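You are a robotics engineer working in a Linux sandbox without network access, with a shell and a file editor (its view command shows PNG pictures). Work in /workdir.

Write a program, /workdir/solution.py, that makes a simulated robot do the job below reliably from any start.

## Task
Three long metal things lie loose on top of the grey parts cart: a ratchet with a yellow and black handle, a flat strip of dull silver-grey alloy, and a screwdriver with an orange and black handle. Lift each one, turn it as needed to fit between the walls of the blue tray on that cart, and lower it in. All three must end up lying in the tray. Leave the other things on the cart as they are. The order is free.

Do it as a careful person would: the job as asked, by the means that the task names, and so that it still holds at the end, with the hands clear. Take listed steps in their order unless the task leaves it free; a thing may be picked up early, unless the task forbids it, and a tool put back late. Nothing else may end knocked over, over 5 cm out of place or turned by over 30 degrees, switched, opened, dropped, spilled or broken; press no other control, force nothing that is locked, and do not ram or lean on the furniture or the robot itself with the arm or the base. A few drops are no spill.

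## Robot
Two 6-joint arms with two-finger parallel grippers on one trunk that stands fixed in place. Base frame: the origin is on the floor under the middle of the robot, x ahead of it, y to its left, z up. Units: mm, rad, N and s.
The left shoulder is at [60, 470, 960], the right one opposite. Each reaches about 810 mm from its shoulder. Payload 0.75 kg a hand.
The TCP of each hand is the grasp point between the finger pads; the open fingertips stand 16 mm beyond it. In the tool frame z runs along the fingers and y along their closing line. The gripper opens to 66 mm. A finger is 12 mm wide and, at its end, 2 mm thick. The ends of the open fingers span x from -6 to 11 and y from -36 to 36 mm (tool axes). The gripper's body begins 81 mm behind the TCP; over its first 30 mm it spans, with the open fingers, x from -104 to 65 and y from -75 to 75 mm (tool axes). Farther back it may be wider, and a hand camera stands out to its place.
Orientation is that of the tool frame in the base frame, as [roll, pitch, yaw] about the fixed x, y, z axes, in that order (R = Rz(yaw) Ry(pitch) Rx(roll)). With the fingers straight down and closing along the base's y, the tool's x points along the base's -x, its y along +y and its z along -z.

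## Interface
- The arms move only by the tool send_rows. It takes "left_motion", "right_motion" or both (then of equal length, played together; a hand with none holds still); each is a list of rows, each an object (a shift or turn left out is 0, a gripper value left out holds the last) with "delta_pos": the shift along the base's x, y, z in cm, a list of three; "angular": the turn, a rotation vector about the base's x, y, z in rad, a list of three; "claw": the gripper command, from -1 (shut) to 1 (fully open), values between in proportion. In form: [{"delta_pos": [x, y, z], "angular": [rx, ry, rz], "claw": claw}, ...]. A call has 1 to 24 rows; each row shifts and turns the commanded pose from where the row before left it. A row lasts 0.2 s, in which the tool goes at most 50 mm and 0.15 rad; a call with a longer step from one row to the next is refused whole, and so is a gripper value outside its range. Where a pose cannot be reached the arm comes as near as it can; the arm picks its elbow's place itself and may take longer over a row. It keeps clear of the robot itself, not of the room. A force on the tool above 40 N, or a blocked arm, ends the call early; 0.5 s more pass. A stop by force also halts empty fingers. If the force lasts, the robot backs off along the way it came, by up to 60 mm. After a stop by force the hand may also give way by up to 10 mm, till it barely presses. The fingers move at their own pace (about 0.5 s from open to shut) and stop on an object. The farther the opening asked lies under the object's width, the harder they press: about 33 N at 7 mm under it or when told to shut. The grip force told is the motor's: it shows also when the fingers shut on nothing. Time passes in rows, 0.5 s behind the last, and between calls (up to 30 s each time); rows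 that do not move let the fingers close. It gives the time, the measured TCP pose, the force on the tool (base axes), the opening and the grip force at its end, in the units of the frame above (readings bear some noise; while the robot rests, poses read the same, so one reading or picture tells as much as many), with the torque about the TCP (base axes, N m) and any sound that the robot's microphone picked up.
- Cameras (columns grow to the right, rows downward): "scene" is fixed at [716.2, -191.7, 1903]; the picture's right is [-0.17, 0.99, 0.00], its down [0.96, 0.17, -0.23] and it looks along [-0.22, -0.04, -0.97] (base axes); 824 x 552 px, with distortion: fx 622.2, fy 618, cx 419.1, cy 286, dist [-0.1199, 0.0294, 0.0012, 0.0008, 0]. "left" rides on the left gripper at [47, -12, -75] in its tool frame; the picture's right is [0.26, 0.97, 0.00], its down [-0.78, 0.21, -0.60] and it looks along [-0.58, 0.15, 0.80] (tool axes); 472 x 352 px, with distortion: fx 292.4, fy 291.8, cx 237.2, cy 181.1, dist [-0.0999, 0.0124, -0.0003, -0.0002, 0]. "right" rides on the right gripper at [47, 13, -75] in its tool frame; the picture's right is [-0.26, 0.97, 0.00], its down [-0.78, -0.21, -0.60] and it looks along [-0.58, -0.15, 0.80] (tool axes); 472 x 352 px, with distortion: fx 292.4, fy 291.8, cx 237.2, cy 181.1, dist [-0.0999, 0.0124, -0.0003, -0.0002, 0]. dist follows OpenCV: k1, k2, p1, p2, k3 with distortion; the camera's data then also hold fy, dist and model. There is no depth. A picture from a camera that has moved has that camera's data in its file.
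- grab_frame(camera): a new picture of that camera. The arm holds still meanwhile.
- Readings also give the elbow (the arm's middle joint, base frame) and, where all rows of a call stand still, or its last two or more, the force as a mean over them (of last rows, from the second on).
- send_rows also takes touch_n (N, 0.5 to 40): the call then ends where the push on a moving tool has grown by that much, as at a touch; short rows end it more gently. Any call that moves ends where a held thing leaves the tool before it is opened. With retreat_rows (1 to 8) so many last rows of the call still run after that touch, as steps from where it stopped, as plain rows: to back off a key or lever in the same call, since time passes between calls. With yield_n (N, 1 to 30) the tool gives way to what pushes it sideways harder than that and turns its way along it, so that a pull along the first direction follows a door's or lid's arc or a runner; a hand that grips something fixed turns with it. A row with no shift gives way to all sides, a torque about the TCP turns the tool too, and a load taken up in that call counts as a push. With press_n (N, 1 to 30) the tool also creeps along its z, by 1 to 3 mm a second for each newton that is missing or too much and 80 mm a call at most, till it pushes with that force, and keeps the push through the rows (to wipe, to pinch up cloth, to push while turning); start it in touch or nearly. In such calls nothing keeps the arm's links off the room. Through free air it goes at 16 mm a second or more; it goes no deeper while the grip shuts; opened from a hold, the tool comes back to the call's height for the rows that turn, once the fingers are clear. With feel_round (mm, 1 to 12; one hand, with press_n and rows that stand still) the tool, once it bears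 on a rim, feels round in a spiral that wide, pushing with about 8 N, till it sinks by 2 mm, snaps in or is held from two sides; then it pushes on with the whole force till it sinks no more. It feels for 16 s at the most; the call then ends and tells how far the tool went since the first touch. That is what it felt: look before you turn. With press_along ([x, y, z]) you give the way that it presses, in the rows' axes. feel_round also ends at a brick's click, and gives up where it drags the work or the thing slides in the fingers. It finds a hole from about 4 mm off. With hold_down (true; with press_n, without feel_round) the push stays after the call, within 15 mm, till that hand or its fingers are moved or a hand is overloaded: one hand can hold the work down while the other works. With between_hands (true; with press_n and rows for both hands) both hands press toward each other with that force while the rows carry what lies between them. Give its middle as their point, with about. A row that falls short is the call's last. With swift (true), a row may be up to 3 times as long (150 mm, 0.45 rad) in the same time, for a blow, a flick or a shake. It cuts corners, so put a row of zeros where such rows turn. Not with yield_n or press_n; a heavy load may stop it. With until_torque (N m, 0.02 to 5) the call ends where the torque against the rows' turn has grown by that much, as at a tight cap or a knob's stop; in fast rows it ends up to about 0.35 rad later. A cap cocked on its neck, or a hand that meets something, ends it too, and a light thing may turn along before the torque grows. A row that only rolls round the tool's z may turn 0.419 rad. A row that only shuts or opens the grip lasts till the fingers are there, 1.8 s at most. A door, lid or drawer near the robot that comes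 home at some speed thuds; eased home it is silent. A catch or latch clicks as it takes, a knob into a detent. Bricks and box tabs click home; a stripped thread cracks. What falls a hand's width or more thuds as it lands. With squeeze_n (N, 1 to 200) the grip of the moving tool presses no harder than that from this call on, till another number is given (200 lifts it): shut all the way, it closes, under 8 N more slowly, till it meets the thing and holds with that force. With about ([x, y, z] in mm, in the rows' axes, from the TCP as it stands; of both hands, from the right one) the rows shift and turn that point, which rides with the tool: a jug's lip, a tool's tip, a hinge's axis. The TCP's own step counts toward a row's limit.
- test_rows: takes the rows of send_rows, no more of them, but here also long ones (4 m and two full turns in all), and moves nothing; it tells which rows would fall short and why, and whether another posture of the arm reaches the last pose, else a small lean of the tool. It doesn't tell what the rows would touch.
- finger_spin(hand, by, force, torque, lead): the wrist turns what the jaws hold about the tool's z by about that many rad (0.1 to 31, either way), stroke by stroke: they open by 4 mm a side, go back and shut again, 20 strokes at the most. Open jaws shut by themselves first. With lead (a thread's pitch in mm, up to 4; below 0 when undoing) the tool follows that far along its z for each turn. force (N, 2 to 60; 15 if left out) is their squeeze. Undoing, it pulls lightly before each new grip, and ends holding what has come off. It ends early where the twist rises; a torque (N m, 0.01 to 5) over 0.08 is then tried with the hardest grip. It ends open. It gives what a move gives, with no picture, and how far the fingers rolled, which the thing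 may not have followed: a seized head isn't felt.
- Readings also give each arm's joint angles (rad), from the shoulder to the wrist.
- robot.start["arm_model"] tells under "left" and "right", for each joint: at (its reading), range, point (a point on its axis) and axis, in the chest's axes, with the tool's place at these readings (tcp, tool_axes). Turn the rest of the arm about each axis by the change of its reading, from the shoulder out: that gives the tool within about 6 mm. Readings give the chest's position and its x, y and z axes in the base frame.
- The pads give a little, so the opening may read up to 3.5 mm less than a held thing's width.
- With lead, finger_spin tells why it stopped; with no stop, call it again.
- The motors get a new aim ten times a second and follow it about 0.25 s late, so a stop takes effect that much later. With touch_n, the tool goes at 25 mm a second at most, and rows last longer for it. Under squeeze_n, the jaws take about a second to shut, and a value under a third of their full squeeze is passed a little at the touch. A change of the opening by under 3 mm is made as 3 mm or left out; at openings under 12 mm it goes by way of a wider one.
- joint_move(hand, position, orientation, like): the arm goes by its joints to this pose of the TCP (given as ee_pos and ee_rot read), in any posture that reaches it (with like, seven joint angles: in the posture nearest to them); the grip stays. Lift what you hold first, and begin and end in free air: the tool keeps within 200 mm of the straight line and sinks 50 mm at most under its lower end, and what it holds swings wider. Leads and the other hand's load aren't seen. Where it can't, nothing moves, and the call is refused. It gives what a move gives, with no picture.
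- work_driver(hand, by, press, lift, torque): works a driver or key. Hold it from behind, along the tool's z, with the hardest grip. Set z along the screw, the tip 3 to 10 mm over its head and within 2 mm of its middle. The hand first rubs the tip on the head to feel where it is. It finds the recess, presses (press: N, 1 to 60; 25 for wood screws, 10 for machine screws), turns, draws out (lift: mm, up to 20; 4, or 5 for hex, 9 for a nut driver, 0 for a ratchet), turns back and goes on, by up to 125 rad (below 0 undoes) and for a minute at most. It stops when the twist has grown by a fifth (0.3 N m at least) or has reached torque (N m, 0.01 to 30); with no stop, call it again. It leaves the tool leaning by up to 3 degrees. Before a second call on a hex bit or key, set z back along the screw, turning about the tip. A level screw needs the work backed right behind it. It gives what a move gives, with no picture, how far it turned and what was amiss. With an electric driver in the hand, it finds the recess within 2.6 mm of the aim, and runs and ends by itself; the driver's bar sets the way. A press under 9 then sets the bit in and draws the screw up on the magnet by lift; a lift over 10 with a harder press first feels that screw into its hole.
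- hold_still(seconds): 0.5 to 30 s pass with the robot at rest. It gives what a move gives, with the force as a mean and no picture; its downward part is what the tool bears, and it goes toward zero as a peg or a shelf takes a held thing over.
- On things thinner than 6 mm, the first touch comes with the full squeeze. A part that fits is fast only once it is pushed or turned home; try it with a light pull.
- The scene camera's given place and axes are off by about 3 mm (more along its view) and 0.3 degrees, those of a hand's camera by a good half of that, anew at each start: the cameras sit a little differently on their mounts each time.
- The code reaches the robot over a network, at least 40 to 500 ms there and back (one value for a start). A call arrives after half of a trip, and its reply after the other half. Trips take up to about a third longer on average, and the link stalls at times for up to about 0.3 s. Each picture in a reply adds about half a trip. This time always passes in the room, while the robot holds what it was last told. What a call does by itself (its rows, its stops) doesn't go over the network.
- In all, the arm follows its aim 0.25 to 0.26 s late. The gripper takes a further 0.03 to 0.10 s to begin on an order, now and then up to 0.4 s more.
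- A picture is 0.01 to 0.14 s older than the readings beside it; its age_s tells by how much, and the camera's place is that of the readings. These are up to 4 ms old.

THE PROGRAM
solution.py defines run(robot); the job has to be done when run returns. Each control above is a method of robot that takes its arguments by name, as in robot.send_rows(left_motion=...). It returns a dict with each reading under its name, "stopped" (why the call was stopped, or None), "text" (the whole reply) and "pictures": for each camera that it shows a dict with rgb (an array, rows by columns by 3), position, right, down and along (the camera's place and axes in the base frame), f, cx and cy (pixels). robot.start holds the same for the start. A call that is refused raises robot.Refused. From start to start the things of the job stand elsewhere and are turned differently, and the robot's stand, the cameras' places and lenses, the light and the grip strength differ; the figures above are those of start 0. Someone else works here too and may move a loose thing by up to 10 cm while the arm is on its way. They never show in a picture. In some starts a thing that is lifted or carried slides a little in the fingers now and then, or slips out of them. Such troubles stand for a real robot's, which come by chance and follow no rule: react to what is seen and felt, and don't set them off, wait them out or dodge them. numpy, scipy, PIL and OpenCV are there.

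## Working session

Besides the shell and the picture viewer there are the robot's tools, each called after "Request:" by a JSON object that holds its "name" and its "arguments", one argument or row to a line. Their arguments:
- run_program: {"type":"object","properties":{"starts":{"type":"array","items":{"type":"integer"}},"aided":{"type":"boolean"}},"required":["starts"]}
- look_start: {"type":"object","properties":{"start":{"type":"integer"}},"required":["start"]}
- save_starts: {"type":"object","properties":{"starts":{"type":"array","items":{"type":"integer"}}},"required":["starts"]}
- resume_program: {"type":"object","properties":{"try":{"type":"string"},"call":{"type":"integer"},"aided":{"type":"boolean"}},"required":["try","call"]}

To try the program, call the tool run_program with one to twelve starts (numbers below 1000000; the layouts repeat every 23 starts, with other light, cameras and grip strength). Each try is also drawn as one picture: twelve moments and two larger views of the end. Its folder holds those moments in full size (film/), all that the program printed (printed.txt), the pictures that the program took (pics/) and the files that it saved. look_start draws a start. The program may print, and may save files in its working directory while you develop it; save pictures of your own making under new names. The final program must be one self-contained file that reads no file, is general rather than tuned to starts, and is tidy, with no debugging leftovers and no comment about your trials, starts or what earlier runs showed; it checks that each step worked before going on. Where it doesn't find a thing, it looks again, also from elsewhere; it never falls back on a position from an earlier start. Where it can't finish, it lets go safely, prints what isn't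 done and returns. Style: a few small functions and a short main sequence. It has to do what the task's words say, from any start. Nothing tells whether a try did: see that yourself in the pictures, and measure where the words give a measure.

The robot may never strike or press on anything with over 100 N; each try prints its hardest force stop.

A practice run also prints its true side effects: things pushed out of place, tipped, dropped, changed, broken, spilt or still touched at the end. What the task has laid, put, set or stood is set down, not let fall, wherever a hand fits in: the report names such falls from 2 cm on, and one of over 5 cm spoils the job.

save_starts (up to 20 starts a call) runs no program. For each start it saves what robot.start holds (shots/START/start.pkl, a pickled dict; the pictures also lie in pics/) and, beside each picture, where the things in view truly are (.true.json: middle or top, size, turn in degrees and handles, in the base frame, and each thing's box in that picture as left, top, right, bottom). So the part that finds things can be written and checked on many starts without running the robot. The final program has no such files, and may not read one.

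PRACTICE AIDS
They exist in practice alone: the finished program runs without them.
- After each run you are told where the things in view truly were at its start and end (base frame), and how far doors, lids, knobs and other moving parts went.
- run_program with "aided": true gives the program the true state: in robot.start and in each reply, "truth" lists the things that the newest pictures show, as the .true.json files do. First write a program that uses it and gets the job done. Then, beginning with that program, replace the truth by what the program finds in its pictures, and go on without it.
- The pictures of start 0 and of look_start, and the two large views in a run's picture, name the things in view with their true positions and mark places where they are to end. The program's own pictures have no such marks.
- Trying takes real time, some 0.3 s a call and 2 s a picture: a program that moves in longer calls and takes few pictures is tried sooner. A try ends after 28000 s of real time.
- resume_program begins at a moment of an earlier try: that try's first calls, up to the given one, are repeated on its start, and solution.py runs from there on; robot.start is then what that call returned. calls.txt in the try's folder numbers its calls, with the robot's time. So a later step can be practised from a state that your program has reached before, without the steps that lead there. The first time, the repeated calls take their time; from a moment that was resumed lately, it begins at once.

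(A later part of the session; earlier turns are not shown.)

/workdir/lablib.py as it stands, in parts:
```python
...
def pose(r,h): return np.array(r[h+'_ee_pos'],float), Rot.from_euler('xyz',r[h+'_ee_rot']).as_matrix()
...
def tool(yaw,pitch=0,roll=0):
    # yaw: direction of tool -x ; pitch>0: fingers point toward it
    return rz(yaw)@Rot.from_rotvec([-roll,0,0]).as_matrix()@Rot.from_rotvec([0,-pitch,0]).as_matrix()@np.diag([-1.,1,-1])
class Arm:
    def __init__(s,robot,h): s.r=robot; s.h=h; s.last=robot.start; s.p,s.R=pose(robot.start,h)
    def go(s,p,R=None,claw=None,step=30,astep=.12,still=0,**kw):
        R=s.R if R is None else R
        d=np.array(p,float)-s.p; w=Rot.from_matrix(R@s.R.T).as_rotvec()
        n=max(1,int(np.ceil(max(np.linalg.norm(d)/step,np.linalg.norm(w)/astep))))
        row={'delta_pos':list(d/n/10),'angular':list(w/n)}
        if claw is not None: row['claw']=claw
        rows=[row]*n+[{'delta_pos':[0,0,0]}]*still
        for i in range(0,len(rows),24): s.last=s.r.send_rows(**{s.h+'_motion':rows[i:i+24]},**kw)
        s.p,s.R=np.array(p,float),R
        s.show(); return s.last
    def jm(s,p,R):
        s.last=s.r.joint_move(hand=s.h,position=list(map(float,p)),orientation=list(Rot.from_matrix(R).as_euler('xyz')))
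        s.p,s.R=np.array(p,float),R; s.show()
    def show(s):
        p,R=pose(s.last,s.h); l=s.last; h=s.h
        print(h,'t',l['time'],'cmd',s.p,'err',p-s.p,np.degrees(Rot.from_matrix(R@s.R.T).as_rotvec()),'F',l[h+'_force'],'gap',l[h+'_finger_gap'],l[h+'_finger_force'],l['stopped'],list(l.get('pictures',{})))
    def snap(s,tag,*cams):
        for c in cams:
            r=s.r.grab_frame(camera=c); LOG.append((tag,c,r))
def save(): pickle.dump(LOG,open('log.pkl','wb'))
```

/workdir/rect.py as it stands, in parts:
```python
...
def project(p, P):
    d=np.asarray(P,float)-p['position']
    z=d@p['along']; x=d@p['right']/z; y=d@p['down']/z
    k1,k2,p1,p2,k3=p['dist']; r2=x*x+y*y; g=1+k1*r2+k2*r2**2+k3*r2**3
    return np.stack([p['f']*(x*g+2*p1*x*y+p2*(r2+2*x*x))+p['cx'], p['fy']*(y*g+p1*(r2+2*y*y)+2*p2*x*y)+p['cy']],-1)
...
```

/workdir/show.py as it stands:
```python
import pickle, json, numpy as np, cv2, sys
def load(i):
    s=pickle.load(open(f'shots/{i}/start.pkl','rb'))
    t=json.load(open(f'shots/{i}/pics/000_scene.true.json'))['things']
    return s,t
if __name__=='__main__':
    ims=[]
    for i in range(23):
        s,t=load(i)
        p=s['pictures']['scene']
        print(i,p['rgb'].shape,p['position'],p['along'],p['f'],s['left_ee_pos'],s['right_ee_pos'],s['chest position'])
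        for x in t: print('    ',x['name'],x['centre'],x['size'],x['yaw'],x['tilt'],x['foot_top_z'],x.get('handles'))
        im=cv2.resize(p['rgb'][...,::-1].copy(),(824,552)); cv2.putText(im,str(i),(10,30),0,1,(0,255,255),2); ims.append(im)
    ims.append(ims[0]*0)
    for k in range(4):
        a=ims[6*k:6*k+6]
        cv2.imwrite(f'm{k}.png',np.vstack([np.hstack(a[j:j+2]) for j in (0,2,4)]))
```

Request:
{"name": "run_program", "arguments": {
  "starts": [4],
  "aided": true
}}

```text
start 4: the program ran to its end; ended at 73 s after 50 calls; force stops 2, the hardest at 40 N; side effects: none; picture: runs/003_start4/film.png
truly, at the start (base frame, mm): ratchet middle [616.0, -74.0, 804.0], turned -135.0 degrees; parts tray middle [502.0, 38.0, 811.0], turned -45.0 degrees; dull alloy trim strip middle [653.0, 135.0, 795.0], turned -45.0 degrees; cross screwdriver middle [408.0, -115.0, 803.0], turned -45.0 degrees; shampoo bottle middle [710.0, -363.0, 885.0], turned -135.0 degrees
truly, at the end (base frame, mm): ratchet middle [616.0, -74.0, 804.0], turned -135.0 degrees; parts tray middle [502.0, 38.0, 811.0], turned -45.0 degrees; dull alloy trim strip middle [653.0, 135.0, 795.0], turned -45.0 degrees; cross screwdriver middle [408.0, -115.0, 803.0], turned -45.0 degrees; grease tin middle [794.0, -264.0, 828.0], turned -135.0 degrees; oil filter middle [878.0, -164.0, 834.0], turned -135.0 degrees; parts cart middle [637.0, -95.0, 429.0], turned -135.0 degrees
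eft t 51.4 cmd [367. -75. 923.] err [117.4 -33.2 349.9] [-53.79 -53.71  -1.17] F [-10.3, 7.8, -15.6] gap 48.1 0.1 None []
left t 52.6 cmd [472.  68. 931.] err [  17.7 -169.1  343.3] [  2.17 -98.54 -67.68] F [4.6, -3.3, -3.2] gap 48.1 0.0 None []
left t 55.2 cmd [472.  68. 871.] err [  15.4 -166.5  399.8] [  3.12 -97.02 -66.58] F [13.0, -13.3, 16.1] gap 48.1 0.2 None []
left t 59.6 cmd [ 300.  300. 1050.] err [  46.3 -181.3  379.7] [-64.89 -58.95 -73.24] F [6.9, -5.2, 3.5] gap 48.1 0.1 None []
right t 62.6 cmd [616. -74. 954.] err [-12.1  -8.7  -1.8] [-0.15  2.2  -2.36] F [-10.0, -7.1, 0.1] gap 48.1 0.1 None []
right t 65.1 cmd [616. -74. 894.] err [-16.2 -11.7 -28. ] [-1.65  4.49 -2.17] F [-5.4, -3.6, -1.4] gap 48.1 0.0 stopped in row 4 (right hand): the force on the tool passed its limit at 40 N (the readings are from after the stop); the commanded pose is now the measured one []
right t 67.5 cmd [616. -74. 854.] err [-13.  -11.5 -11.8] [-0.82  3.38 -2.45] F [6.6, 3.5, 5.9] gap 48.1 0.1 None []
right t 70.1 cmd [616. -74. 904.] err [-18.3 -11.4 -40.3] [-2.17  5.26 -2.05] F [-13.0, -8.5, -6.3] gap 48.1 0.0 None []
right t 71.6 cmd [502.  38. 871.] err [  79.7 -110.6  -16.7] [-2.52  5.62 -2.77] F [-23.5, -16.7, -3.1] gap 48.1 0.1 stopped in row 3 (right hand): the force on the tool passed its limit at 40 N (the readings are from after the stop); the commanded pose is now the measured one []
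taken [{'name': 'ratchet', 'centre': [616.0, -74.0, 804.0], 'size': [199.0, 34.0, 32.0], 'yaw': -135.0, 'tilt': 0, 'foot_top_z': [788.0, 821.0], 'handles': [[653.0, -36.0, 800.0]]}, {'name': 'parts tray', 'centre': [502.0, 38.0, 811.0], 'size': [180.0, 260.0, 45.0], 'yaw': -45.0, 'tilt': 0, 'foot_top_z': [788.0, 833.0]}, {'name': 'dull alloy trim strip', 'centre': [653.0, 135.0, 795.0], 'size': [220.0, 32.0, 14.0], 'yaw': -45.0, 'tilt': 0, 'foot_top_z': [788.0, 802.0]}, {'name': 'cross screwdriver', 'centre': [408.0, -115.0, 803.0], 'size': [204.0, 34.0, 31.0], 'yaw': -45.0, 'tilt': 0, 'foot_top_z': [788.0, 819.0], 'handles': [[367.0, -75.0, 803.0]]}, {'name': 'grease tin', 'centre': [794.0, -264.0, 828.0], 'size': [90.0, 90.0, 80.0], 'yaw': -135.0, 'tilt': 0, 'foot_top_z': [788.0, 868.0]}, {'name': 'oil filter', 'centre': [878.0, -164.0, 834.0], 'size': [76.0, 76.0, 92.0], 'yaw': -135.0, 'tilt': 0, 'foot_top_z': [788.0, 880.0]}, {'name': 'parts cart', 'centre': [637.0, -95.0, 429.0], 'size': [440.0, 600.0, 782.0], 'yaw': -135.0, 'tilt': 0, 'foot_top_z': [38.0, 820.0]}]
```

```bash
cd /workdir; ls runs/003_start4 runs/003_start4/pics | head -70; cut -c1-330 runs/003_start4/printed.txt | head -60; head -20 runs/003_start4/calls.txt | cut -c1-200
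```

```text
runs/003_start4:
calls.txt
film
film.png
log.pkl
pics
printed.txt
solution.py

runs/003_start4/pics:
000_left.json
000_left.png
000_right.json
000_right.png
000_scene.json
000_scene.png
004_scene.json
004_scene.png
005_left.json
005_left.png
007_scene.json
007_scene.png
008_left.json
008_left.png
010_left.json
010_left.png
013_scene.json
013_scene.png
014_left.json
014_left.png
016_scene.json
016_scene.png
017_left.json
017_left.png
021_scene.json
021_scene.png
022_left.json
022_left.png
027_left.json
027_left.png
029_left.json
029_left.png
032_left.json
032_left.png
033_scene.json
033_scene.png
036_left.json
036_left.png
039_left.json
039_left.png
042_left.json
042_left.png
045_left.json
045_left.png
049_right.json
049_right.png
051_right.json
051_right.png
053_right.json
053_right.png
055_scene.json
055_scene.png
058_right.json
058_right.png
059_scene.json
059_scene.png
left t 1.8 cmd [ 330.  200. 1150.] err [-1.3 -2.4 -4.2] [ 0.17  0.52 -0.06] F [-8.3, 7.2, -12.0] gap 66.0 0.1 None []
time: 1.8
left_ee_pos: [328.7, 197.6, 1145.8]
left_ee_rot: [3.126, -0.016, -3.142]
left_force: [-8.3, 7.2, -12.0]
left_moment: [-0.36, -0.2, 0.0]
left_finger_gap: 66.0
left_finger_force: 0.1
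left_joint angles: [0.791, 0.148, 0.0, 1.089, 0.002, 1.925, 0.791]
left_elbow: [133.3, 396.0, 1248.3]
right_ee_pos: [369.4, -197.3, 1005.5]
right_ee_rot: [-3.129, -0.007, -3.139]
right_force: [-4.5, -5.1, -4.7]
right_moment: [0.32, -0.25, 0.04]
right_finger_gap: 66.0
right_finger_force: 0.0
right_joint angles: [0.724, 0.199, 0.0, 1.496, -0.003, 1.461, 0.723]
right_elbow: [148.0, -392.0, 1242.0]
left joints allow a turn about the tool's z of: [3.84, -2.269]
chest position: [0.0, -0.0, 960.1]
chest axes: [[1.0, 0.0, 0.0], [0.0, 1.0, 0.0], [0.0, 0.0, 1.0]]
dict_keys(['stopped', 'text', 'time', 'left_ee_pos', 'left_ee_rot', 'left_force', 'left_moment', 'left_finger_gap', 'left_finger_force', 'left_joint angles', 'left_elbow', 'right_ee_pos', 'right_ee_rot', 'right_force', 'right_moment', 'right_finger_gap', 'right_finger_force', 'right_joint angles', 'right_elbow', "left joints all
left t 6.0 cmd [ 500.  -40. 1330.] err [ 0.6 -4.5 -4.6] [ 0.53  0.58 -0.96] F [-11.1, 13.1, -8.4] gap 66.0 0.0 None []
left t 9.3 cmd [ 500.  -40. 1330.] err [  3.2  -7.4 -10.8] [ 0.8   0.63 -1.01] F [8.2, -13.3, 11.0] gap 46.0 0.1 None []
left t 12.5 cmd [ 500.  -40. 1330.] err [  3.2  -7.1 -10.5] [ 0.68  0.76 -1.08] F [-7.1, 7.0, -6.6] gap 33.0 0.1 None []
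left t 15.1 cmd [ 500.  -40. 1330.] err [ 1.5 -4.4 -4.2] [ 0.61  0.5  -1.12] F [-12.6, 17.0, -12.7] gap 0.0 15.6 None []
left t 20.1 cmd [ 500.  -40. 1330.] err [ 3.5 -1.9 -6.5] [ 1.55  1.7  -0.43] F [-5.2, 8.6, -4.0] gap 66.0 0.0 None []
left t 25.2 cmd [ 500.  -40. 1330.] err [ 2.9 -3.  -3.4] [ 0.9  -0.03 -0.66] F [-2.3, 2.9, 0.8] gap 66.0 0.0 None []
left t 29.0 cmd [ 500.  -40. 1330.] err [ 4.4 -3.9 -5.3] [0.49 0.09 0.7 ] F [-0.1, 2.9, 0.3] gap 66.0 0.0 None []
left t 34.0 cmd [ 500.  -40. 1330.] err [  4.   -8.8 -11.1] [ 0.67  0.77 -1.02] F [-9.4, 9.5, -9.7] gap 66.0 0.0 None []
left t 35.3 cmd [ 450.  100. 1000.] err [  55.9 -149.   305.9] [-61.34 -60.28  -1.  ] F [5.8, -7.5, 4.1] gap 66.0 0.0 None []
left t 37.1 cmd [653. 135. 945.] err [ -72.6 -165.2  343.4] [-48.93 -48.45  -0.83] F [0.2, 1.8, -2.2] gap 48.1 0.2 None []
left t 39.5 cmd [653. 135. 885.] err [ -68.7 -171.3  379.8] [-47.68 -46.38  -1.33] F [14.5, -17.6, 14.8] gap 48.1 0.0 None []
left t 41.3 cmd [653. 135. 855.] err [ -68.7 -171.3  409.8] [-47.68 -46.38  -1.33] F [14.4, -17.1, 15.7] gap 48.1 0.1 None []
left t 44.9 cmd [653. 135. 915.] err [ -65.9 -168.9  355.3] [-47.73 -47.55  -0.67] F [-6.8, 9.6, -13.8] gap 48.1 0.2 None []
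left t 46.9 cmd [367. -75. 923.] err [122.2 -31.8 349.3] [-54.02 -54.02  -1.13] F [-4.8, 4.1, -13.1] gap 48.1 0.1 None []
left t 49.4 cmd [367. -75. 863.] err [119.8 -31.5 401.9] [-52.5  -53.46   0.21] F [14.1, -15.4, 15.8] gap 48.1 0.1 None []
left t 51.4 cmd [367. -75. 923.] err [117.4 -33.2 349.9] [-53.79 -53.71  -1.17] F [-10.3, 7.8, -15.6] gap 48.1 0.1 None []
left t 52.6 cmd [472.  68. 931.] err [  17.7 -169.1  343.3] [  2.17 -98.54 -67.68] F [4.6, -3.3, -3.2] gap 48.1 0.0 None []
left t 55.2 cmd [472.  68. 871.] err [  15.4 -166.5  399.8] [  3.12 -97.02 -66.58] F [13.0, -13.3, 16.1] gap 48.1 0.2 None []
left t 59.6 cmd [ 300.  300. 1050.] err [  46.3 -181.3  379.7] [-64.89 -58.95 -73.24] F [6.9, -5.2, 3.5] gap 48.1 0.1 None []
right t 62.6 cmd [616. -74. 954.] err [-12.1  -8.7  -1.8] [-0.15  2.2  -2.36] F [-10.0, -7.1, 0.1] gap 48.1 0.1 None []
right t 65.1 cmd [616. -74. 894.] err [-16.2 -11.7 -28. ] [-1.65  4.49 -2.17] F [-5.4, -3.6, -1.4] gap 48.1 0.0 stopped in row 4 (right hand): the force on the tool passed its limit at 40 N (the readings are from after the stop); the commanded pose is now the measured one []
right t 67.5 cmd [616. -74. 854.] err [-13.  -11.5 -11.8] [-0.82  3.38 -2.45] F [6.6, 3.5, 5.9] gap 48.1 0.1 None []
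right t 70.1 cmd [616. -74. 904.] err [-18.3 -11.4 -40.3] [-2.17  5.26 -2.05] F [-13.0, -8.5, -6.3] gap 48.1 0.0 None []
right t 71.6 cmd [502.  38. 871.] err [  79.7 -110.6  -16.7] [-2.52  5.62 -2.77] F [-23.5, -16.7, -3.1] gap 48.1 0.1 stopped in row 3 (right hand): the force on the tool passed its limit at 40 N (the readings are from after the stop); the commanded pose is now the measured one []
taken [{'name': 'ratchet', 'centre': [616.0, -74.0, 804.0], 'size': [199.0, 34.0, 32.0], 'yaw': -135.0, 'tilt': 0, 'foot_top_z': [788.0, 821.0], 'handles': [[653.0, -36.0, 800.0]]}, {'name': 'parts tray', 'centre': [502.0, 38.0, 811.0], 'size': [180.0, 260.0, 45.0], 'yaw': -45.0, 'tilt': 0, 'foot_top_z': [788.0, 833.0]}, {'name'
1 1.8 s send_rows
2 6.0 s send_rows
3 6.5 s grab_frame
4 7.1 s grab_frame
5 9.3 s send_rows
6 9.7 s grab_frame
7 10.3 s grab_frame
8 12.5 s send_rows
9 13.0 s grab_frame
10 15.1 s send_rows
11 15.6 s grab_frame
12 16.2 s grab_frame
13 20.1 s send_rows
14 20.6 s grab_frame
15 21.2 s grab_frame
16 25.2 s send_rows
17 29.0 s send_rows
18 29.4 s grab_frame
19 30.1 s grab_frame
20 34.0 s send_rows
```

View /workdir/runs/003_start4/film.png

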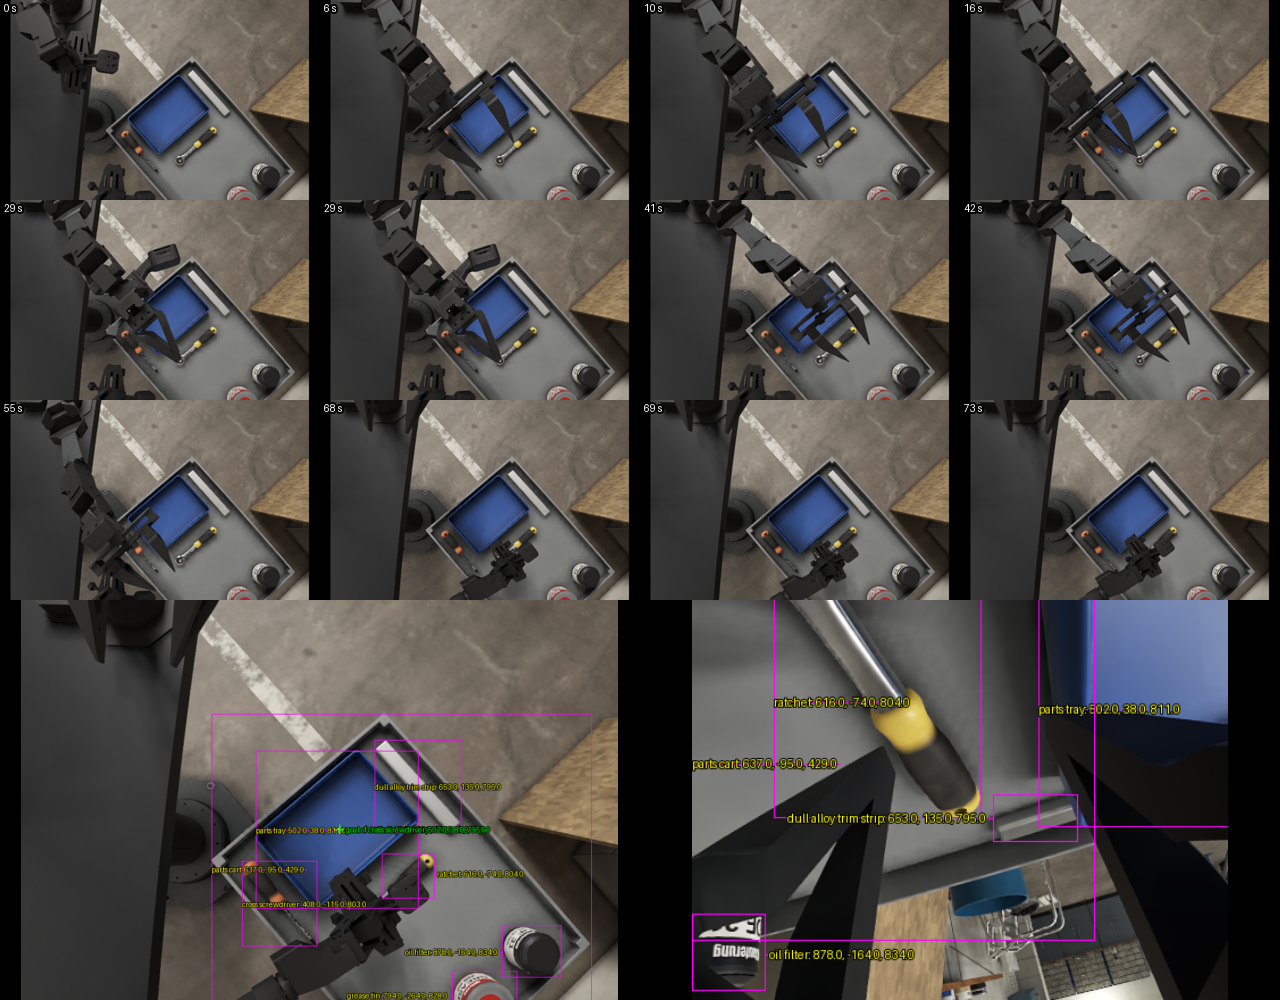

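```bash
cd /workdir; cat > shape.py <<'E'
import pickle, numpy as np, cv2
from lablib import pose
from rect import project
L=pickle.load(open('runs/003_start4/log.pkl','rb'))
out=[]
for tag,c,r in L:
    if c=='scene' and tag in('shape0','shut','shape1','shape2'):
        p,R=pose(r,'left'); pic=r['pictures']['scene']
        ax=R[:,1] if tag in('shape0','shut') else R[:,0]
        res=.3
        Z,Y=np.meshgrid(np.arange(-190,40,res),np.arange(130,-130,-res))
        P=p+Z[...,None]*R[:,2]+Y[...,None]*ax
        m=project(pic,P).astype(np.float32)
        im=cv2.remap(pic['rgb'],m[...,0],m[...,1],cv2.INTER_CUBIC)[...,::-1]
        im=(255*(im/255.)**.55).astype(np.uint8).copy()
        for z in range(-180,40,20):
            cv2.line(im,(int((z+190)/res),0),(int((z+190)/res),900),(0,160,160)); cv2.putText(im,str(z),(int((z+190)/res),12),0,.4,(0,255,255))
        for y in range(-120,130,20):
            cv2.line(im,(0,int((130-y)/res)),(900,int((130-y)/res)),(0,160,160)); cv2.putText(im,str(y),(0,int((130-y)/res)),0,.4,(0,255,255))
        out.append(im); print(tag,p,R[:,0],r['left_finger_gap'])
cv2.imwrite('r.png',np.vstack([np.hstack(out[:2]),np.hstack(out[2:])]))
for tag,c,r in L:
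    if c=='right': print(tag,r['right_joint angles'],r['right_force'],r['right_moment'])
E
python3 shape.py
```

```text
Traceback (most recent call last):
  File "/workdir/shape.py", line 8, in <module>
    p,R=pose(r,'left'); pic=r['pictures']['scene']
        ~~~~^^^^^^^^^^
  File "/workdir/lablib.py", line 5, in pose
    def pose(r,h): return np.array(r[h+'_ee_pos'],float), Rot.from_euler('xyz',r[h+'_ee_rot']).as_matrix()
                                   ~^^^^^^^^^^^^^
KeyError: 'left_ee_pos'
```

View /workdir/r.png

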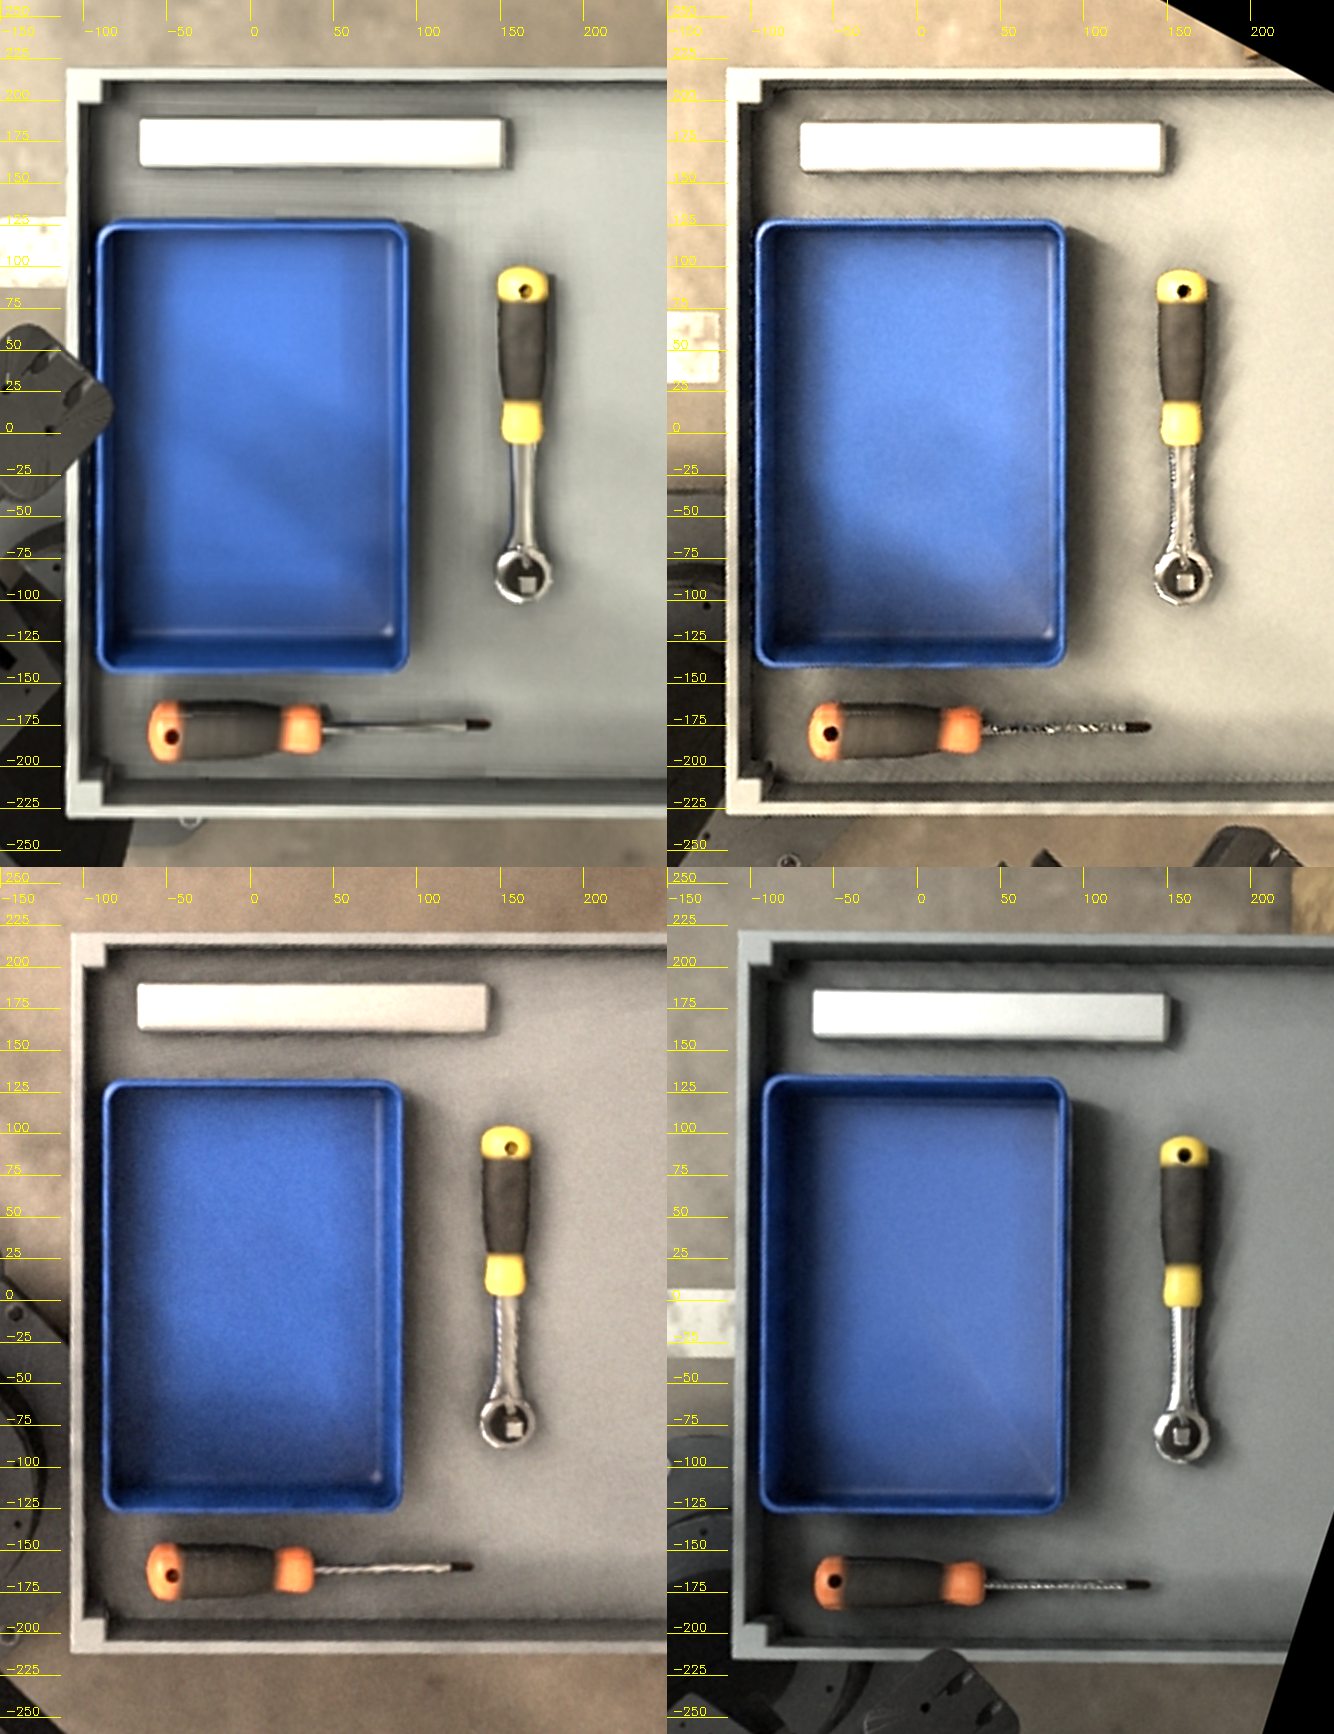

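```bash
cd /workdir; cat > shape.py <<'E'
import pickle, numpy as np, cv2
from lablib import pose
from rect import project
from show import load
L=pickle.load(open('runs/003_start4/log.pkl','rb'))
print(L[0][2].keys())
s,_=load(4); p0,R0=pose(s,'left'); c=s['pictures']['left']
Rc=R0.T@np.c_[c['right'],c['down'],c['along']]; pc=R0.T@(c['position']-p0); print(pc,Rc)
D={(t,c):r for t,c,r in L}
out=[]
for tag in('shape0','shut','shape1','shape2'):
        c=D[tag,'left']['pictures']['left']; R=np.c_[c['right'],c['down'],c['along']]@Rc.T; p=c['position']-R@pc
        pic=D[tag,'scene']['pictures']['scene']
        ax=R[:,1] if tag in('shape0','shut') else R[:,0]
        res=.4
        Z,Y=np.meshgrid(np.arange(-190,40,res),np.arange(110,-120,-res))
        P=p+Z[...,None]*R[:,2]+Y[...,None]*ax
        m=project(pic,P).astype(np.float32)
        im=cv2.remap(pic['rgb'],m[...,0],m[...,1],cv2.INTER_CUBIC)[...,::-1]
        im=(255*(im/255.)**.55).astype(np.uint8).copy()
        for z in range(-180,40,20):
            cv2.line(im,(int((z+190)/res),0),(int((z+190)/res),900),(0,160,160)); cv2.putText(im,str(z),(int((z+190)/res),12),0,.4,(0,255,255))
        for y in range(-120,130,20):
            cv2.line(im,(0,int((110-y)/res)),(900,int((110-y)/res)),(0,160,160)); cv2.putText(im,str(y),(0,int((110-y)/res)),0,.4,(0,255,255))
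        out.append(im); print(tag,p,R[:,0])
cv2.imwrite('r2.png',np.vstack([np.hstack(out[:2]),np.hstack(out[2:])]))
E
python3 shape.py
```

```text
dict_keys(['stopped', 'text', 'taken', 'truth', 'pictures'])
[ 46.43 -13.53 -75.05] [[ 0.26 -0.77 -0.58]
 [ 0.97  0.2   0.15]
 [-0.   -0.6   0.8 ]]
shape0 [ 500.99  -44.09 1326.28] [-0.01  0.01 -1.  ]
shut [ 501.46  -44.32 1325.62] [-0.01  0.01 -1.  ]
shape1 [ 502.33  -41.46 1324.81] [0.71 0.7  0.  ]
shape2 [ 504.01  -43.8  1325.03] [-0.7  -0.72 -0.  ]
```

View /workdir/r2.png

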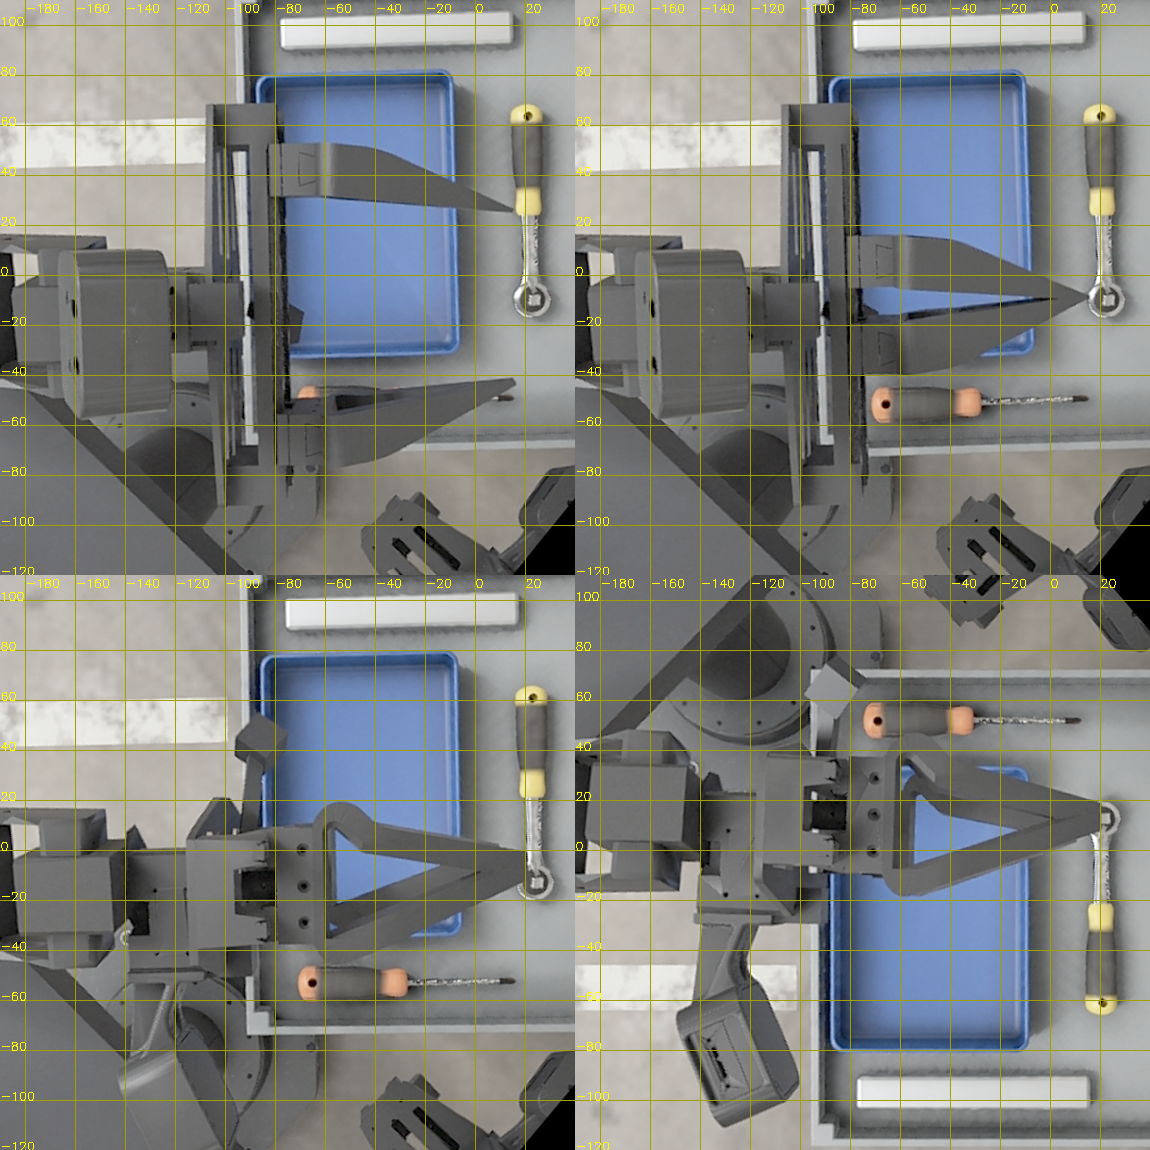

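```bash
cd /workdir
python3 - <<'E'
s=open('lablib.py').read()
s=s.replace("""        for i in range(0,len(rows),24): s.last=s.r.send_rows(**{s.h+'_motion':rows[i:i+24]},**kw)
        s.p,s.R=np.array(p,float),R
        s.show(); return s.last""","""        s.p,s.R=np.array(p,float),R
        for i in range(0,len(rows),24):
            s.last=s.r.send_rows(**{s.h+'_motion':rows[i:i+24]},**kw)
            if s.last['stopped']: break
        s.show()
        if 'commanded pose is now' in s.last['text']: s.p,s.R=pose(s.last,s.h)
        return s.last""")
s=s.replace("""'err',p-s.p""","""'wd',round(wd(h,s.p,s.R)),round(wd(h,p,R)),'err',p-s.p""")
s=s.replace("""l['stopped'],list(l.get('pictures',{})))""","""[x for x in l['text'].split('\\n') if not x.startswith(('time','left_','right_','chest','left joints','right joints'))])""")
s=s.replace("class Arm:","""SH={'left':np.array([60,470,960.]),'right':np.array([60,-470,960.])}
def wd(h,p,R): return np.linalg.norm(p-200*R[:,2]-SH[h])
class Arm:""")
s=s.replace("LOG.append((tag,c,r))","LOG.append((tag,c,r,s.last))")
open('lablib.py','w').write(s)
E
cat lablib.py > solution.py; cat >> solution.py <<'E'
def run(robot):
    L=Arm(robot,'left')
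    az=np.radians(-30); u=np.array([np.cos(az),np.sin(az),0]); R=tool(az,np.radians(25))
    def at(d,z): 
        w=SH['left']+u*d; w[2]=z; return w+200*R[:,2]
    L.go(at(500,1070),R)
    for step in (4,10,25):
        for d in (560,575,585,592):
            print('--',step,d)
            L.go(at(d-25,1070),R,step=step)
            L.go(at(np.sqrt(d*d-110**2),1070),R,step=step)
            L.go(at(np.sqrt(d*d-110**2),1130)-u*25,R,step=step)
            L.go(at(np.sqrt(d*d-110**2),1070),R,step=step)
            L.go(at(d-50,1070),R,step=step)
    print(robot.test_rows(left_motion=[{'delta_pos':[10,-6,0]}])['text'])
    L.go(at(620,1070),R,step=5)
    L.go(at(520,1070),R,step=5)
    L.jm(at(585,1070),R)
    L.jm(at(500,1070),R)
    L.go(L.p,still=3)
E
```

```text
(no output)
```

Request:
{"name": "run_program", "arguments": {
  "starts": [4]
}}

```text
start 4: the program ran to its end; ended at 149 s after 67 calls; force stops 0; side effects: none; picture: runs/004_start4/film.png
truly, at the start (base frame, mm): ratchet middle [616.0, -74.0, 804.0], turned -135.0 degrees; parts tray middle [502.0, 38.0, 811.0], turned -45.0 degrees; dull alloy trim strip middle [653.0, 135.0, 795.0], turned -45.0 degrees; cross screwdriver middle [408.0, -115.0, 803.0], turned -45.0 degrees; shampoo bottle middle [710.0, -363.0, 885.0], turned -135.0 degrees
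truly, at the end (base frame, mm): ratchet middle [616.0, -74.0, 804.0], turned -135.0 degrees; parts tray middle [502.0, 38.0, 811.0], turned -44.0 degrees; dull alloy trim strip middle [653.0, 135.0, 795.0], turned -45.0 degrees; cross screwdriver middle [408.0, -115.0, 803.0], turned -45.0 degrees; shampoo bottle middle [710.0, -363.0, 885.0], turned -135.0 degrees
0.37] F [-24.9, 13.6, -0.4] gap 66.0 0.0 []
left t 120.3 cmd [587.86 165.24 888.74] wd 536 535 err [ -3.26   4.66 -22.34] [ 0.5   2.51 -0.25] F [22.8, -12.2, -2.6] gap 66.0 0.1 []
-- 25 585
left t 121.6 cmd [618.17 147.74 888.74] wd 571 566 err [-4.37  4.96 -3.24] [-0.41  0.92 -0.37] F [-24.8, 13.5, -2.2] gap 66.0 0.1 []
left t 122.8 cmd [630.79 140.46 888.74] wd 585 581 err [-4.09  4.74 -4.24] [-0.38  0.97 -0.49] F [-28.7, 15.7, -2.0] gap 66.0 0.0 []
left t 124.3 cmd [609.14 152.96 948.74] wd 575 575 err [  0.56   1.64 -23.74] [ 0.25  2.06 -0.48] F [27.8, -16.5, 0.2] gap 66.0 0.0 []
left t 125.9 cmd [630.79 140.46 888.74] wd 585 581 err [-5.79  4.94 -4.94] [-0.1   1.47 -0.25] F [-26.1, 15.7, -0.3] gap 66.0 0.0 []
left t 127.3 cmd [596.52 160.24 888.74] wd 546 546 err [ -3.02   3.76 -22.54] [ 0.47  2.46 -0.19] F [24.7, -13.2, -2.2] gap 66.0 0.1 []
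-- 25 592
left t 128.6 cmd [624.24 144.24 888.74] wd 578 574 err [-3.34  3.76 -4.14] [-0.41  0.92 -0.32] F [-25.5, 15.4, -3.3] gap 66.0 0.1 []
left t 129.7 cmd [636.96 136.89 888.74] wd 592 589 err [-3.16  3.61 -4.44] [-0.35  1.02 -0.37] F [-30.0, 17.1, -3.0] gap 66.0 0.0 []
left t 131.3 cmd [615.31 149.39 948.74] wd 582 581 err [ -0.01   2.21 -24.24] [ 0.27  2.11 -0.25] F [27.9, -16.2, 0.3] gap 66.0 0.2 []
left t 133.0 cmd [636.96 136.89 888.74] wd 592 588 err [-5.06  5.21 -3.44] [-0.21  1.27 -0.26] F [-17.2, 9.6, 0.9] gap 66.0 0.1 []
left t 134.3 cmd [602.59 156.74 888.74] wd 553 552 err [ -3.39   4.66 -22.54] [ 0.53  2.56 -0.19] F [25.6, -15.1, -1.0] gap 66.0 0.1 []
left hand would fall short: row 1 (row 1: the arm is stretched; short by 61.0 mm and 0.0 rad; no clear posture reaches the last pose from here)
left t 138.2 cmd [670.14 117.74 888.74] wd 630 605 err [-21.64  14.46  -4.34] [-0.41  0.92 -0.43] F [-8.2, 5.1, 1.5] gap 66.0 0.0 ['left hand out of reach, approached as far as the arm can: row 12 (row 12: joint 2 at its end (1 is at the shoulder); short by 3.0 mm and 0.0 rad)']
left t 143.4 cmd [583.53 167.74 888.74] wd 532 509 err [-22.63  15.56 -19.34] [ 0.44  2.41 -0.19] F [21.0, -12.5, -1.4] gap 66.0 0.0 []
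left t 145.4 cmd [639.82 135.24 888.74] wd 595 593 err [ -2.42   2.96 -11.74] [ 0.34  0.95 -0.2 ] F [-31.3, 18.2, -2.6] gap 66.0 0.0 []
left t 147.4 cmd [566.21 177.74 888.74] wd 512 513 err [ -2.81   2.86 -27.44] [1.42 2.51 0.11] F [21.6, -11.2, -2.3] gap 66.0 0.1 []
left t 149.2 cmd [566.21 177.74 888.74] wd 512 513 err [ -3.11   3.06 -27.64] [1.52 2.59 0.12] F [21.3, -10.6, -1.7] gap 66.0 0.1 []
```

```bash
cd /workdir; d=$(ls -d runs/* | tail -1); sed -e 's/cmd \[[^]]*\]//; s/gap 6.*0\.[0-9] //' $d/printed.txt | cut -c1-260
```

```text
left t 3.4  wd 512 507 err [-7.71  3.46 -2.24] [-0.24  1.42 -0.13] F [-17.1, 8.8, 1.3] []
-- 4 560
left t 6.2  wd 546 542 err [-4.72  2.56 -3.04] [-0.59  1.02 -0.18] F [-22.7, 11.9, -1.4] []
left t 7.9  wd 560 557 err [-3.93  2.31 -3.74] [-0.58  1.15 -0.32] F [-23.9, 13.2, -1.9] []
left t 12.2  wd 551 551 err [ -0.38   0.71 -22.14] [ 0.25  2.06 -0.36] F [23.3, -13.3, -0.8] []
left t 16.6  wd 560 556 err [-5.93  4.21 -3.84] [-0.15  1.37 -0.25] F [-21.2, 12.9, -0.3] []
left t 19.5  wd 522 520 err [ -4.37   3.86 -21.04] [ 0.59  2.46 -0.14] F [22.0, -13.0, -2.5] []
-- 4 575
left t 22.7  wd 561 556 err [-5.01  3.76 -3.74] [-0.41  0.92 -0.37] F [-25.3, 14.1, -2.3] []
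left t 24.4  wd 575 570 err [-5.67  3.85 -3.54] [-0.35  1.02 -0.37] F [-26.5, 15.3, -2.8] []
left t 28.7  wd 566 564 err [ -1.62   1.65 -23.44] [ 0.31  2.16 -0.36] F [25.2, -14.1, 0.3] []
left t 33.0  wd 575 571 err [-5.87  4.35 -4.14] [-0.2   1.39 -0.28] F [-22.8, 12.1, -0.5] []
left t 36.0  wd 536 535 err [ -4.56   3.66 -23.04] [ 0.62  2.51 -0.2 ] F [24.0, -13.5, -2.7] []
-- 4 585
left t 38.7  wd 571 566 err [-4.87  3.36 -4.04] [-0.41  0.92 -0.37] F [-25.5, 14.3, -3.1] []
left t 40.5  wd 585 580 err [-4.89  3.44 -4.24] [-0.41  0.92 -0.49] F [-29.9, 15.6, -2.3] []
left t 44.8  wd 575 574 err [ -1.64   1.74 -25.74] [ 0.39  2.31 -0.48] F [23.6, -13.7, -1.2] []
left t 49.2  wd 585 581 err [-5.59  3.94 -4.84] [-0.2   1.39 -0.39] F [-26.1, 15.6, -0.7] []
left t 52.1  wd 546 545 err [ -4.12   4.66 -22.94] [ 0.53  2.56 -0.25] F [24.5, -14.5, -1.0] []
-- 4 592
left t 55.1  wd 578 574 err [-3.64  4.26 -3.04] [-0.41  0.92 -0.37] F [-27.0, 15.9, -1.9] []
left t 56.8  wd 592 589 err [-3.16  4.11 -3.84] [-0.41  0.92 -0.37] F [-29.5, 18.0, -3.5] []
left t 61.3  wd 582 581 err [ -0.41   2.41 -25.34] [ 0.33  2.21 -0.36] F [28.8, -15.8, 0.3] []
left t 65.7  wd 592 589 err [-3.06  4.01 -3.64] [-0.32  1.07 -0.37] F [-30.2, 16.6, -2.6] []
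left t 68.6  wd 553 552 err [ -3.29   4.26 -24.04] [ 0.53  2.56 -0.19] F [26.3, -15.5, -2.3] []
-- 10 560
left t 69.8  wd 546 545 err [ -3.62   4.36 -22.94] [ 0.53  2.56 -0.25] F [24.6, -14.2, -2.1] []
left t 71.2  wd 560 556 err [-3.63  4.71 -3.54] [-0.41  0.92 -0.37] F [-24.6, 13.1, -1.8] []
left t 73.5  wd 551 551 err [  0.52   2.01 -22.04] [ 0.25  2.06 -0.36] F [23.0, -14.1, -1.3] []
left t 75.9  wd 560 556 err [-4.73  5.21 -4.04] [-0.15  1.37 -0.37] F [-21.8, 11.7, 0.9] []
left t 77.7  wd 522 520 err [ -3.47   4.66 -21.84] [ 0.44  2.41 -0.13] F [22.1, -12.5, -3.1] []
-- 10 575
left t 79.6  wd 561 556 err [-4.61  5.06 -4.24] [-0.41  0.92 -0.26] F [-23.4, 12.8, -2.2] []
left t 81.0  wd 575 571 err [-4.17  4.75 -4.84] [-0.35  1.02 -0.37] F [-26.2, 14.8, -2.2] []
left t 83.4  wd 566 564 err [ -1.12   2.65 -23.54] [ 0.28  2.11 -0.42] F [25.7, -15.2, -0.5] []
left t 85.7  wd 575 571 err [-5.47  5.25 -4.74] [-0.15  1.37 -0.37] F [-24.0, 13.5, -1.4] []
left t 87.4  wd 536 535 err [ -3.46   4.46 -22.64] [ 0.53  2.56 -0.25] F [23.2, -12.7, -1.3] []
-- 10 585
left t 89.2  wd 571 566 err [-4.27  4.66 -4.54] [-0.41  0.92 -0.37] F [-25.7, 14.1, -1.8] []
left t 90.7  wd 585 582 err [-2.89  3.94 -4.34] [-0.35  1.02 -0.49] F [-28.2, 16.1, -2.9] []
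left t 93.0  wd 575 574 err [ -0.64   2.34 -24.74] [ 0.28  2.11 -0.48] F [26.9, -15.7, 0.6] []
left t 95.3  wd 585 581 err [-5.49  5.54 -4.14] [-0.12  1.42 -0.37] F [-26.0, 13.9, -1.3] []
left t 97.0  wd 546 545 err [ -4.22   4.76 -22.44] [ 0.53  2.56 -0.25] F [24.4, -14.2, -1.1] []
-- 10 592
left t 98.8  wd 578 574 err [-3.54  4.46 -4.44] [-0.41  0.92 -0.37] F [-27.3, 15.7, -1.8] []
left t 100.2  wd 592 589 err [-2.86  4.01 -5.14] [-0.35  1.02 -0.49] F [-29.5, 17.6, -2.5] []
left t 102.5  wd 582 581 err [ -0.21   2.41 -24.14] [ 0.33  2.21 -0.36] F [29.8, -15.6, 1.6] []
left t 104.8  wd 592 588 err [-5.16  5.31 -4.24] [-0.15  1.37 -0.37] F [-28.0, 16.5, -0.8] []
left t 106.5  wd 553 551 err [ -4.09   4.96 -24.04] [ 0.53  2.56 -0.13] F [25.5, -14.2, -2.5] []
-- 25 560
left t 107.7  wd 546 544 err [ -4.42   5.36 -23.44] [ 0.53  2.56 -0.13] F [24.3, -12.9, -2.4] []
left t 108.9  wd 560 555 err [-4.43  5.01 -3.74] [-0.41  0.92 -0.2 ] F [-23.3, 12.6, -1.7] []
left t 110.4  wd 551 549 err [ -0.58   2.91 -21.64] [ 0.19  1.96 -0.36] F [22.9, -12.7, -0.7] []
left t 111.9  wd 560 555 err [-6.13  6.31 -4.14] [-0.06  1.31 -0.21] F [-22.4, 12.3, 0.0] []
left t 113.2  wd 522 521 err [ -3.07   4.66 -21.84] [ 0.44  2.41 -0.19] F [20.8, -11.7, -1.4] []
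-- 25 575
left t 114.6  wd 561 557 err [-3.71  4.56 -5.24] [-0.41  0.92 -0.26] F [-23.1, 13.1, -1.6] []
left t 115.8  wd 575 571 err [-3.57  4.65 -5.14] [-0.35  1.02 -0.37] F [-26.7, 14.3, -2.9] []
left t 117.3  wd 566 564 err [  0.28   2.35 -24.14] [ 0.25  2.06 -0.36] F [25.2, -14.1, 0.7] []
left t 118.9  wd 575 572 err [-4.77  5.25 -3.74] [-0.09  1.47 -0.37] F [-24.9, 13.6, -0.4] []
left t 120.3  wd 536 535 err [ -3.26   4.66 -22.34] [ 0.5   2.51 -0.25] F [22.8, -12.2, -2.6] []
-- 25 585
left t 121.6  wd 571 566 err [-4.37  4.96 -3.24] [-0.41  0.92 -0.37] F [-24.8, 13.5, -2.2] []
left t 122.8  wd 585 581 err [-4.09  4.74 -4.24] [-0.38  0.97 -0.49] F [-28.7, 15.7, -2.0] []
left t 124.3  wd 575 575 err [  0.56   1.64 -23.74] [ 0.25  2.06 -0.48] F [27.8, -16.5, 0.2] []
left t 125.9  wd 585 581 err [-5.79  4.94 -4.94] [-0.1   1.47 -0.25] F [-26.1, 15.7, -0.3] []
left t 127.3  wd 546 546 err [ -3.02   3.76 -22.54] [ 0.47  2.46 -0.19] F [24.7, -13.2, -2.2] []
-- 25 592
left t 128.6  wd 578 574 err [-3.34  3.76 -4.14] [-0.41  0.92 -0.32] F [-25.5, 15.4, -3.3] []
left t 129.7  wd 592 589 err [-3.16  3.61 -4.44] [-0.35  1.02 -0.37] F [-30.0, 17.1, -3.0] []
left t 131.3  wd 582 581 err [ -0.01   2.21 -24.24] [ 0.27  2.11 -0.25] F [27.9, -16.2, 0.3] []
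left t 133.0  wd 592 588 err [-5.06  5.21 -3.44] [-0.21  1.27 -0.26] F [-17.2, 9.6, 0.9] []
left t 134.3  wd 553 552 err [ -3.39   4.66 -22.54] [ 0.53  2.56 -0.19] F [25.6, -15.1, -1.0] []
left hand would fall short: row 1 (row 1: the arm is stretched; short by 61.0 mm and 0.0 rad; no clear posture reaches the last pose from here)
left t 138.2  wd 630 605 err [-21.64  14.46  -4.34] [-0.41  0.92 -0.43] F [-8.2, 5.1, 1.5] rad)']
left t 143.4  wd 532 509 err [-22.63  15.56 -19.34] [ 0.44  2.41 -0.19] F [21.0, -12.5, -1.4] []
left t 145.4  wd 595 593 err [ -2.42   2.96 -11.74] [ 0.34  0.95 -0.2 ] F [-31.3, 18.2, -2.6] []
left t 147.4  wd 512 513 err [ -2.81   2.86 -27.44] [1.42 2.51 0.11] F [21.6, -11.2, -2.3] []
left t 149.2  wd 512 513 err [ -3.11   3.06 -27.64] [1.52 2.59 0.12] F [21.3, -10.6, -1.7] []
```

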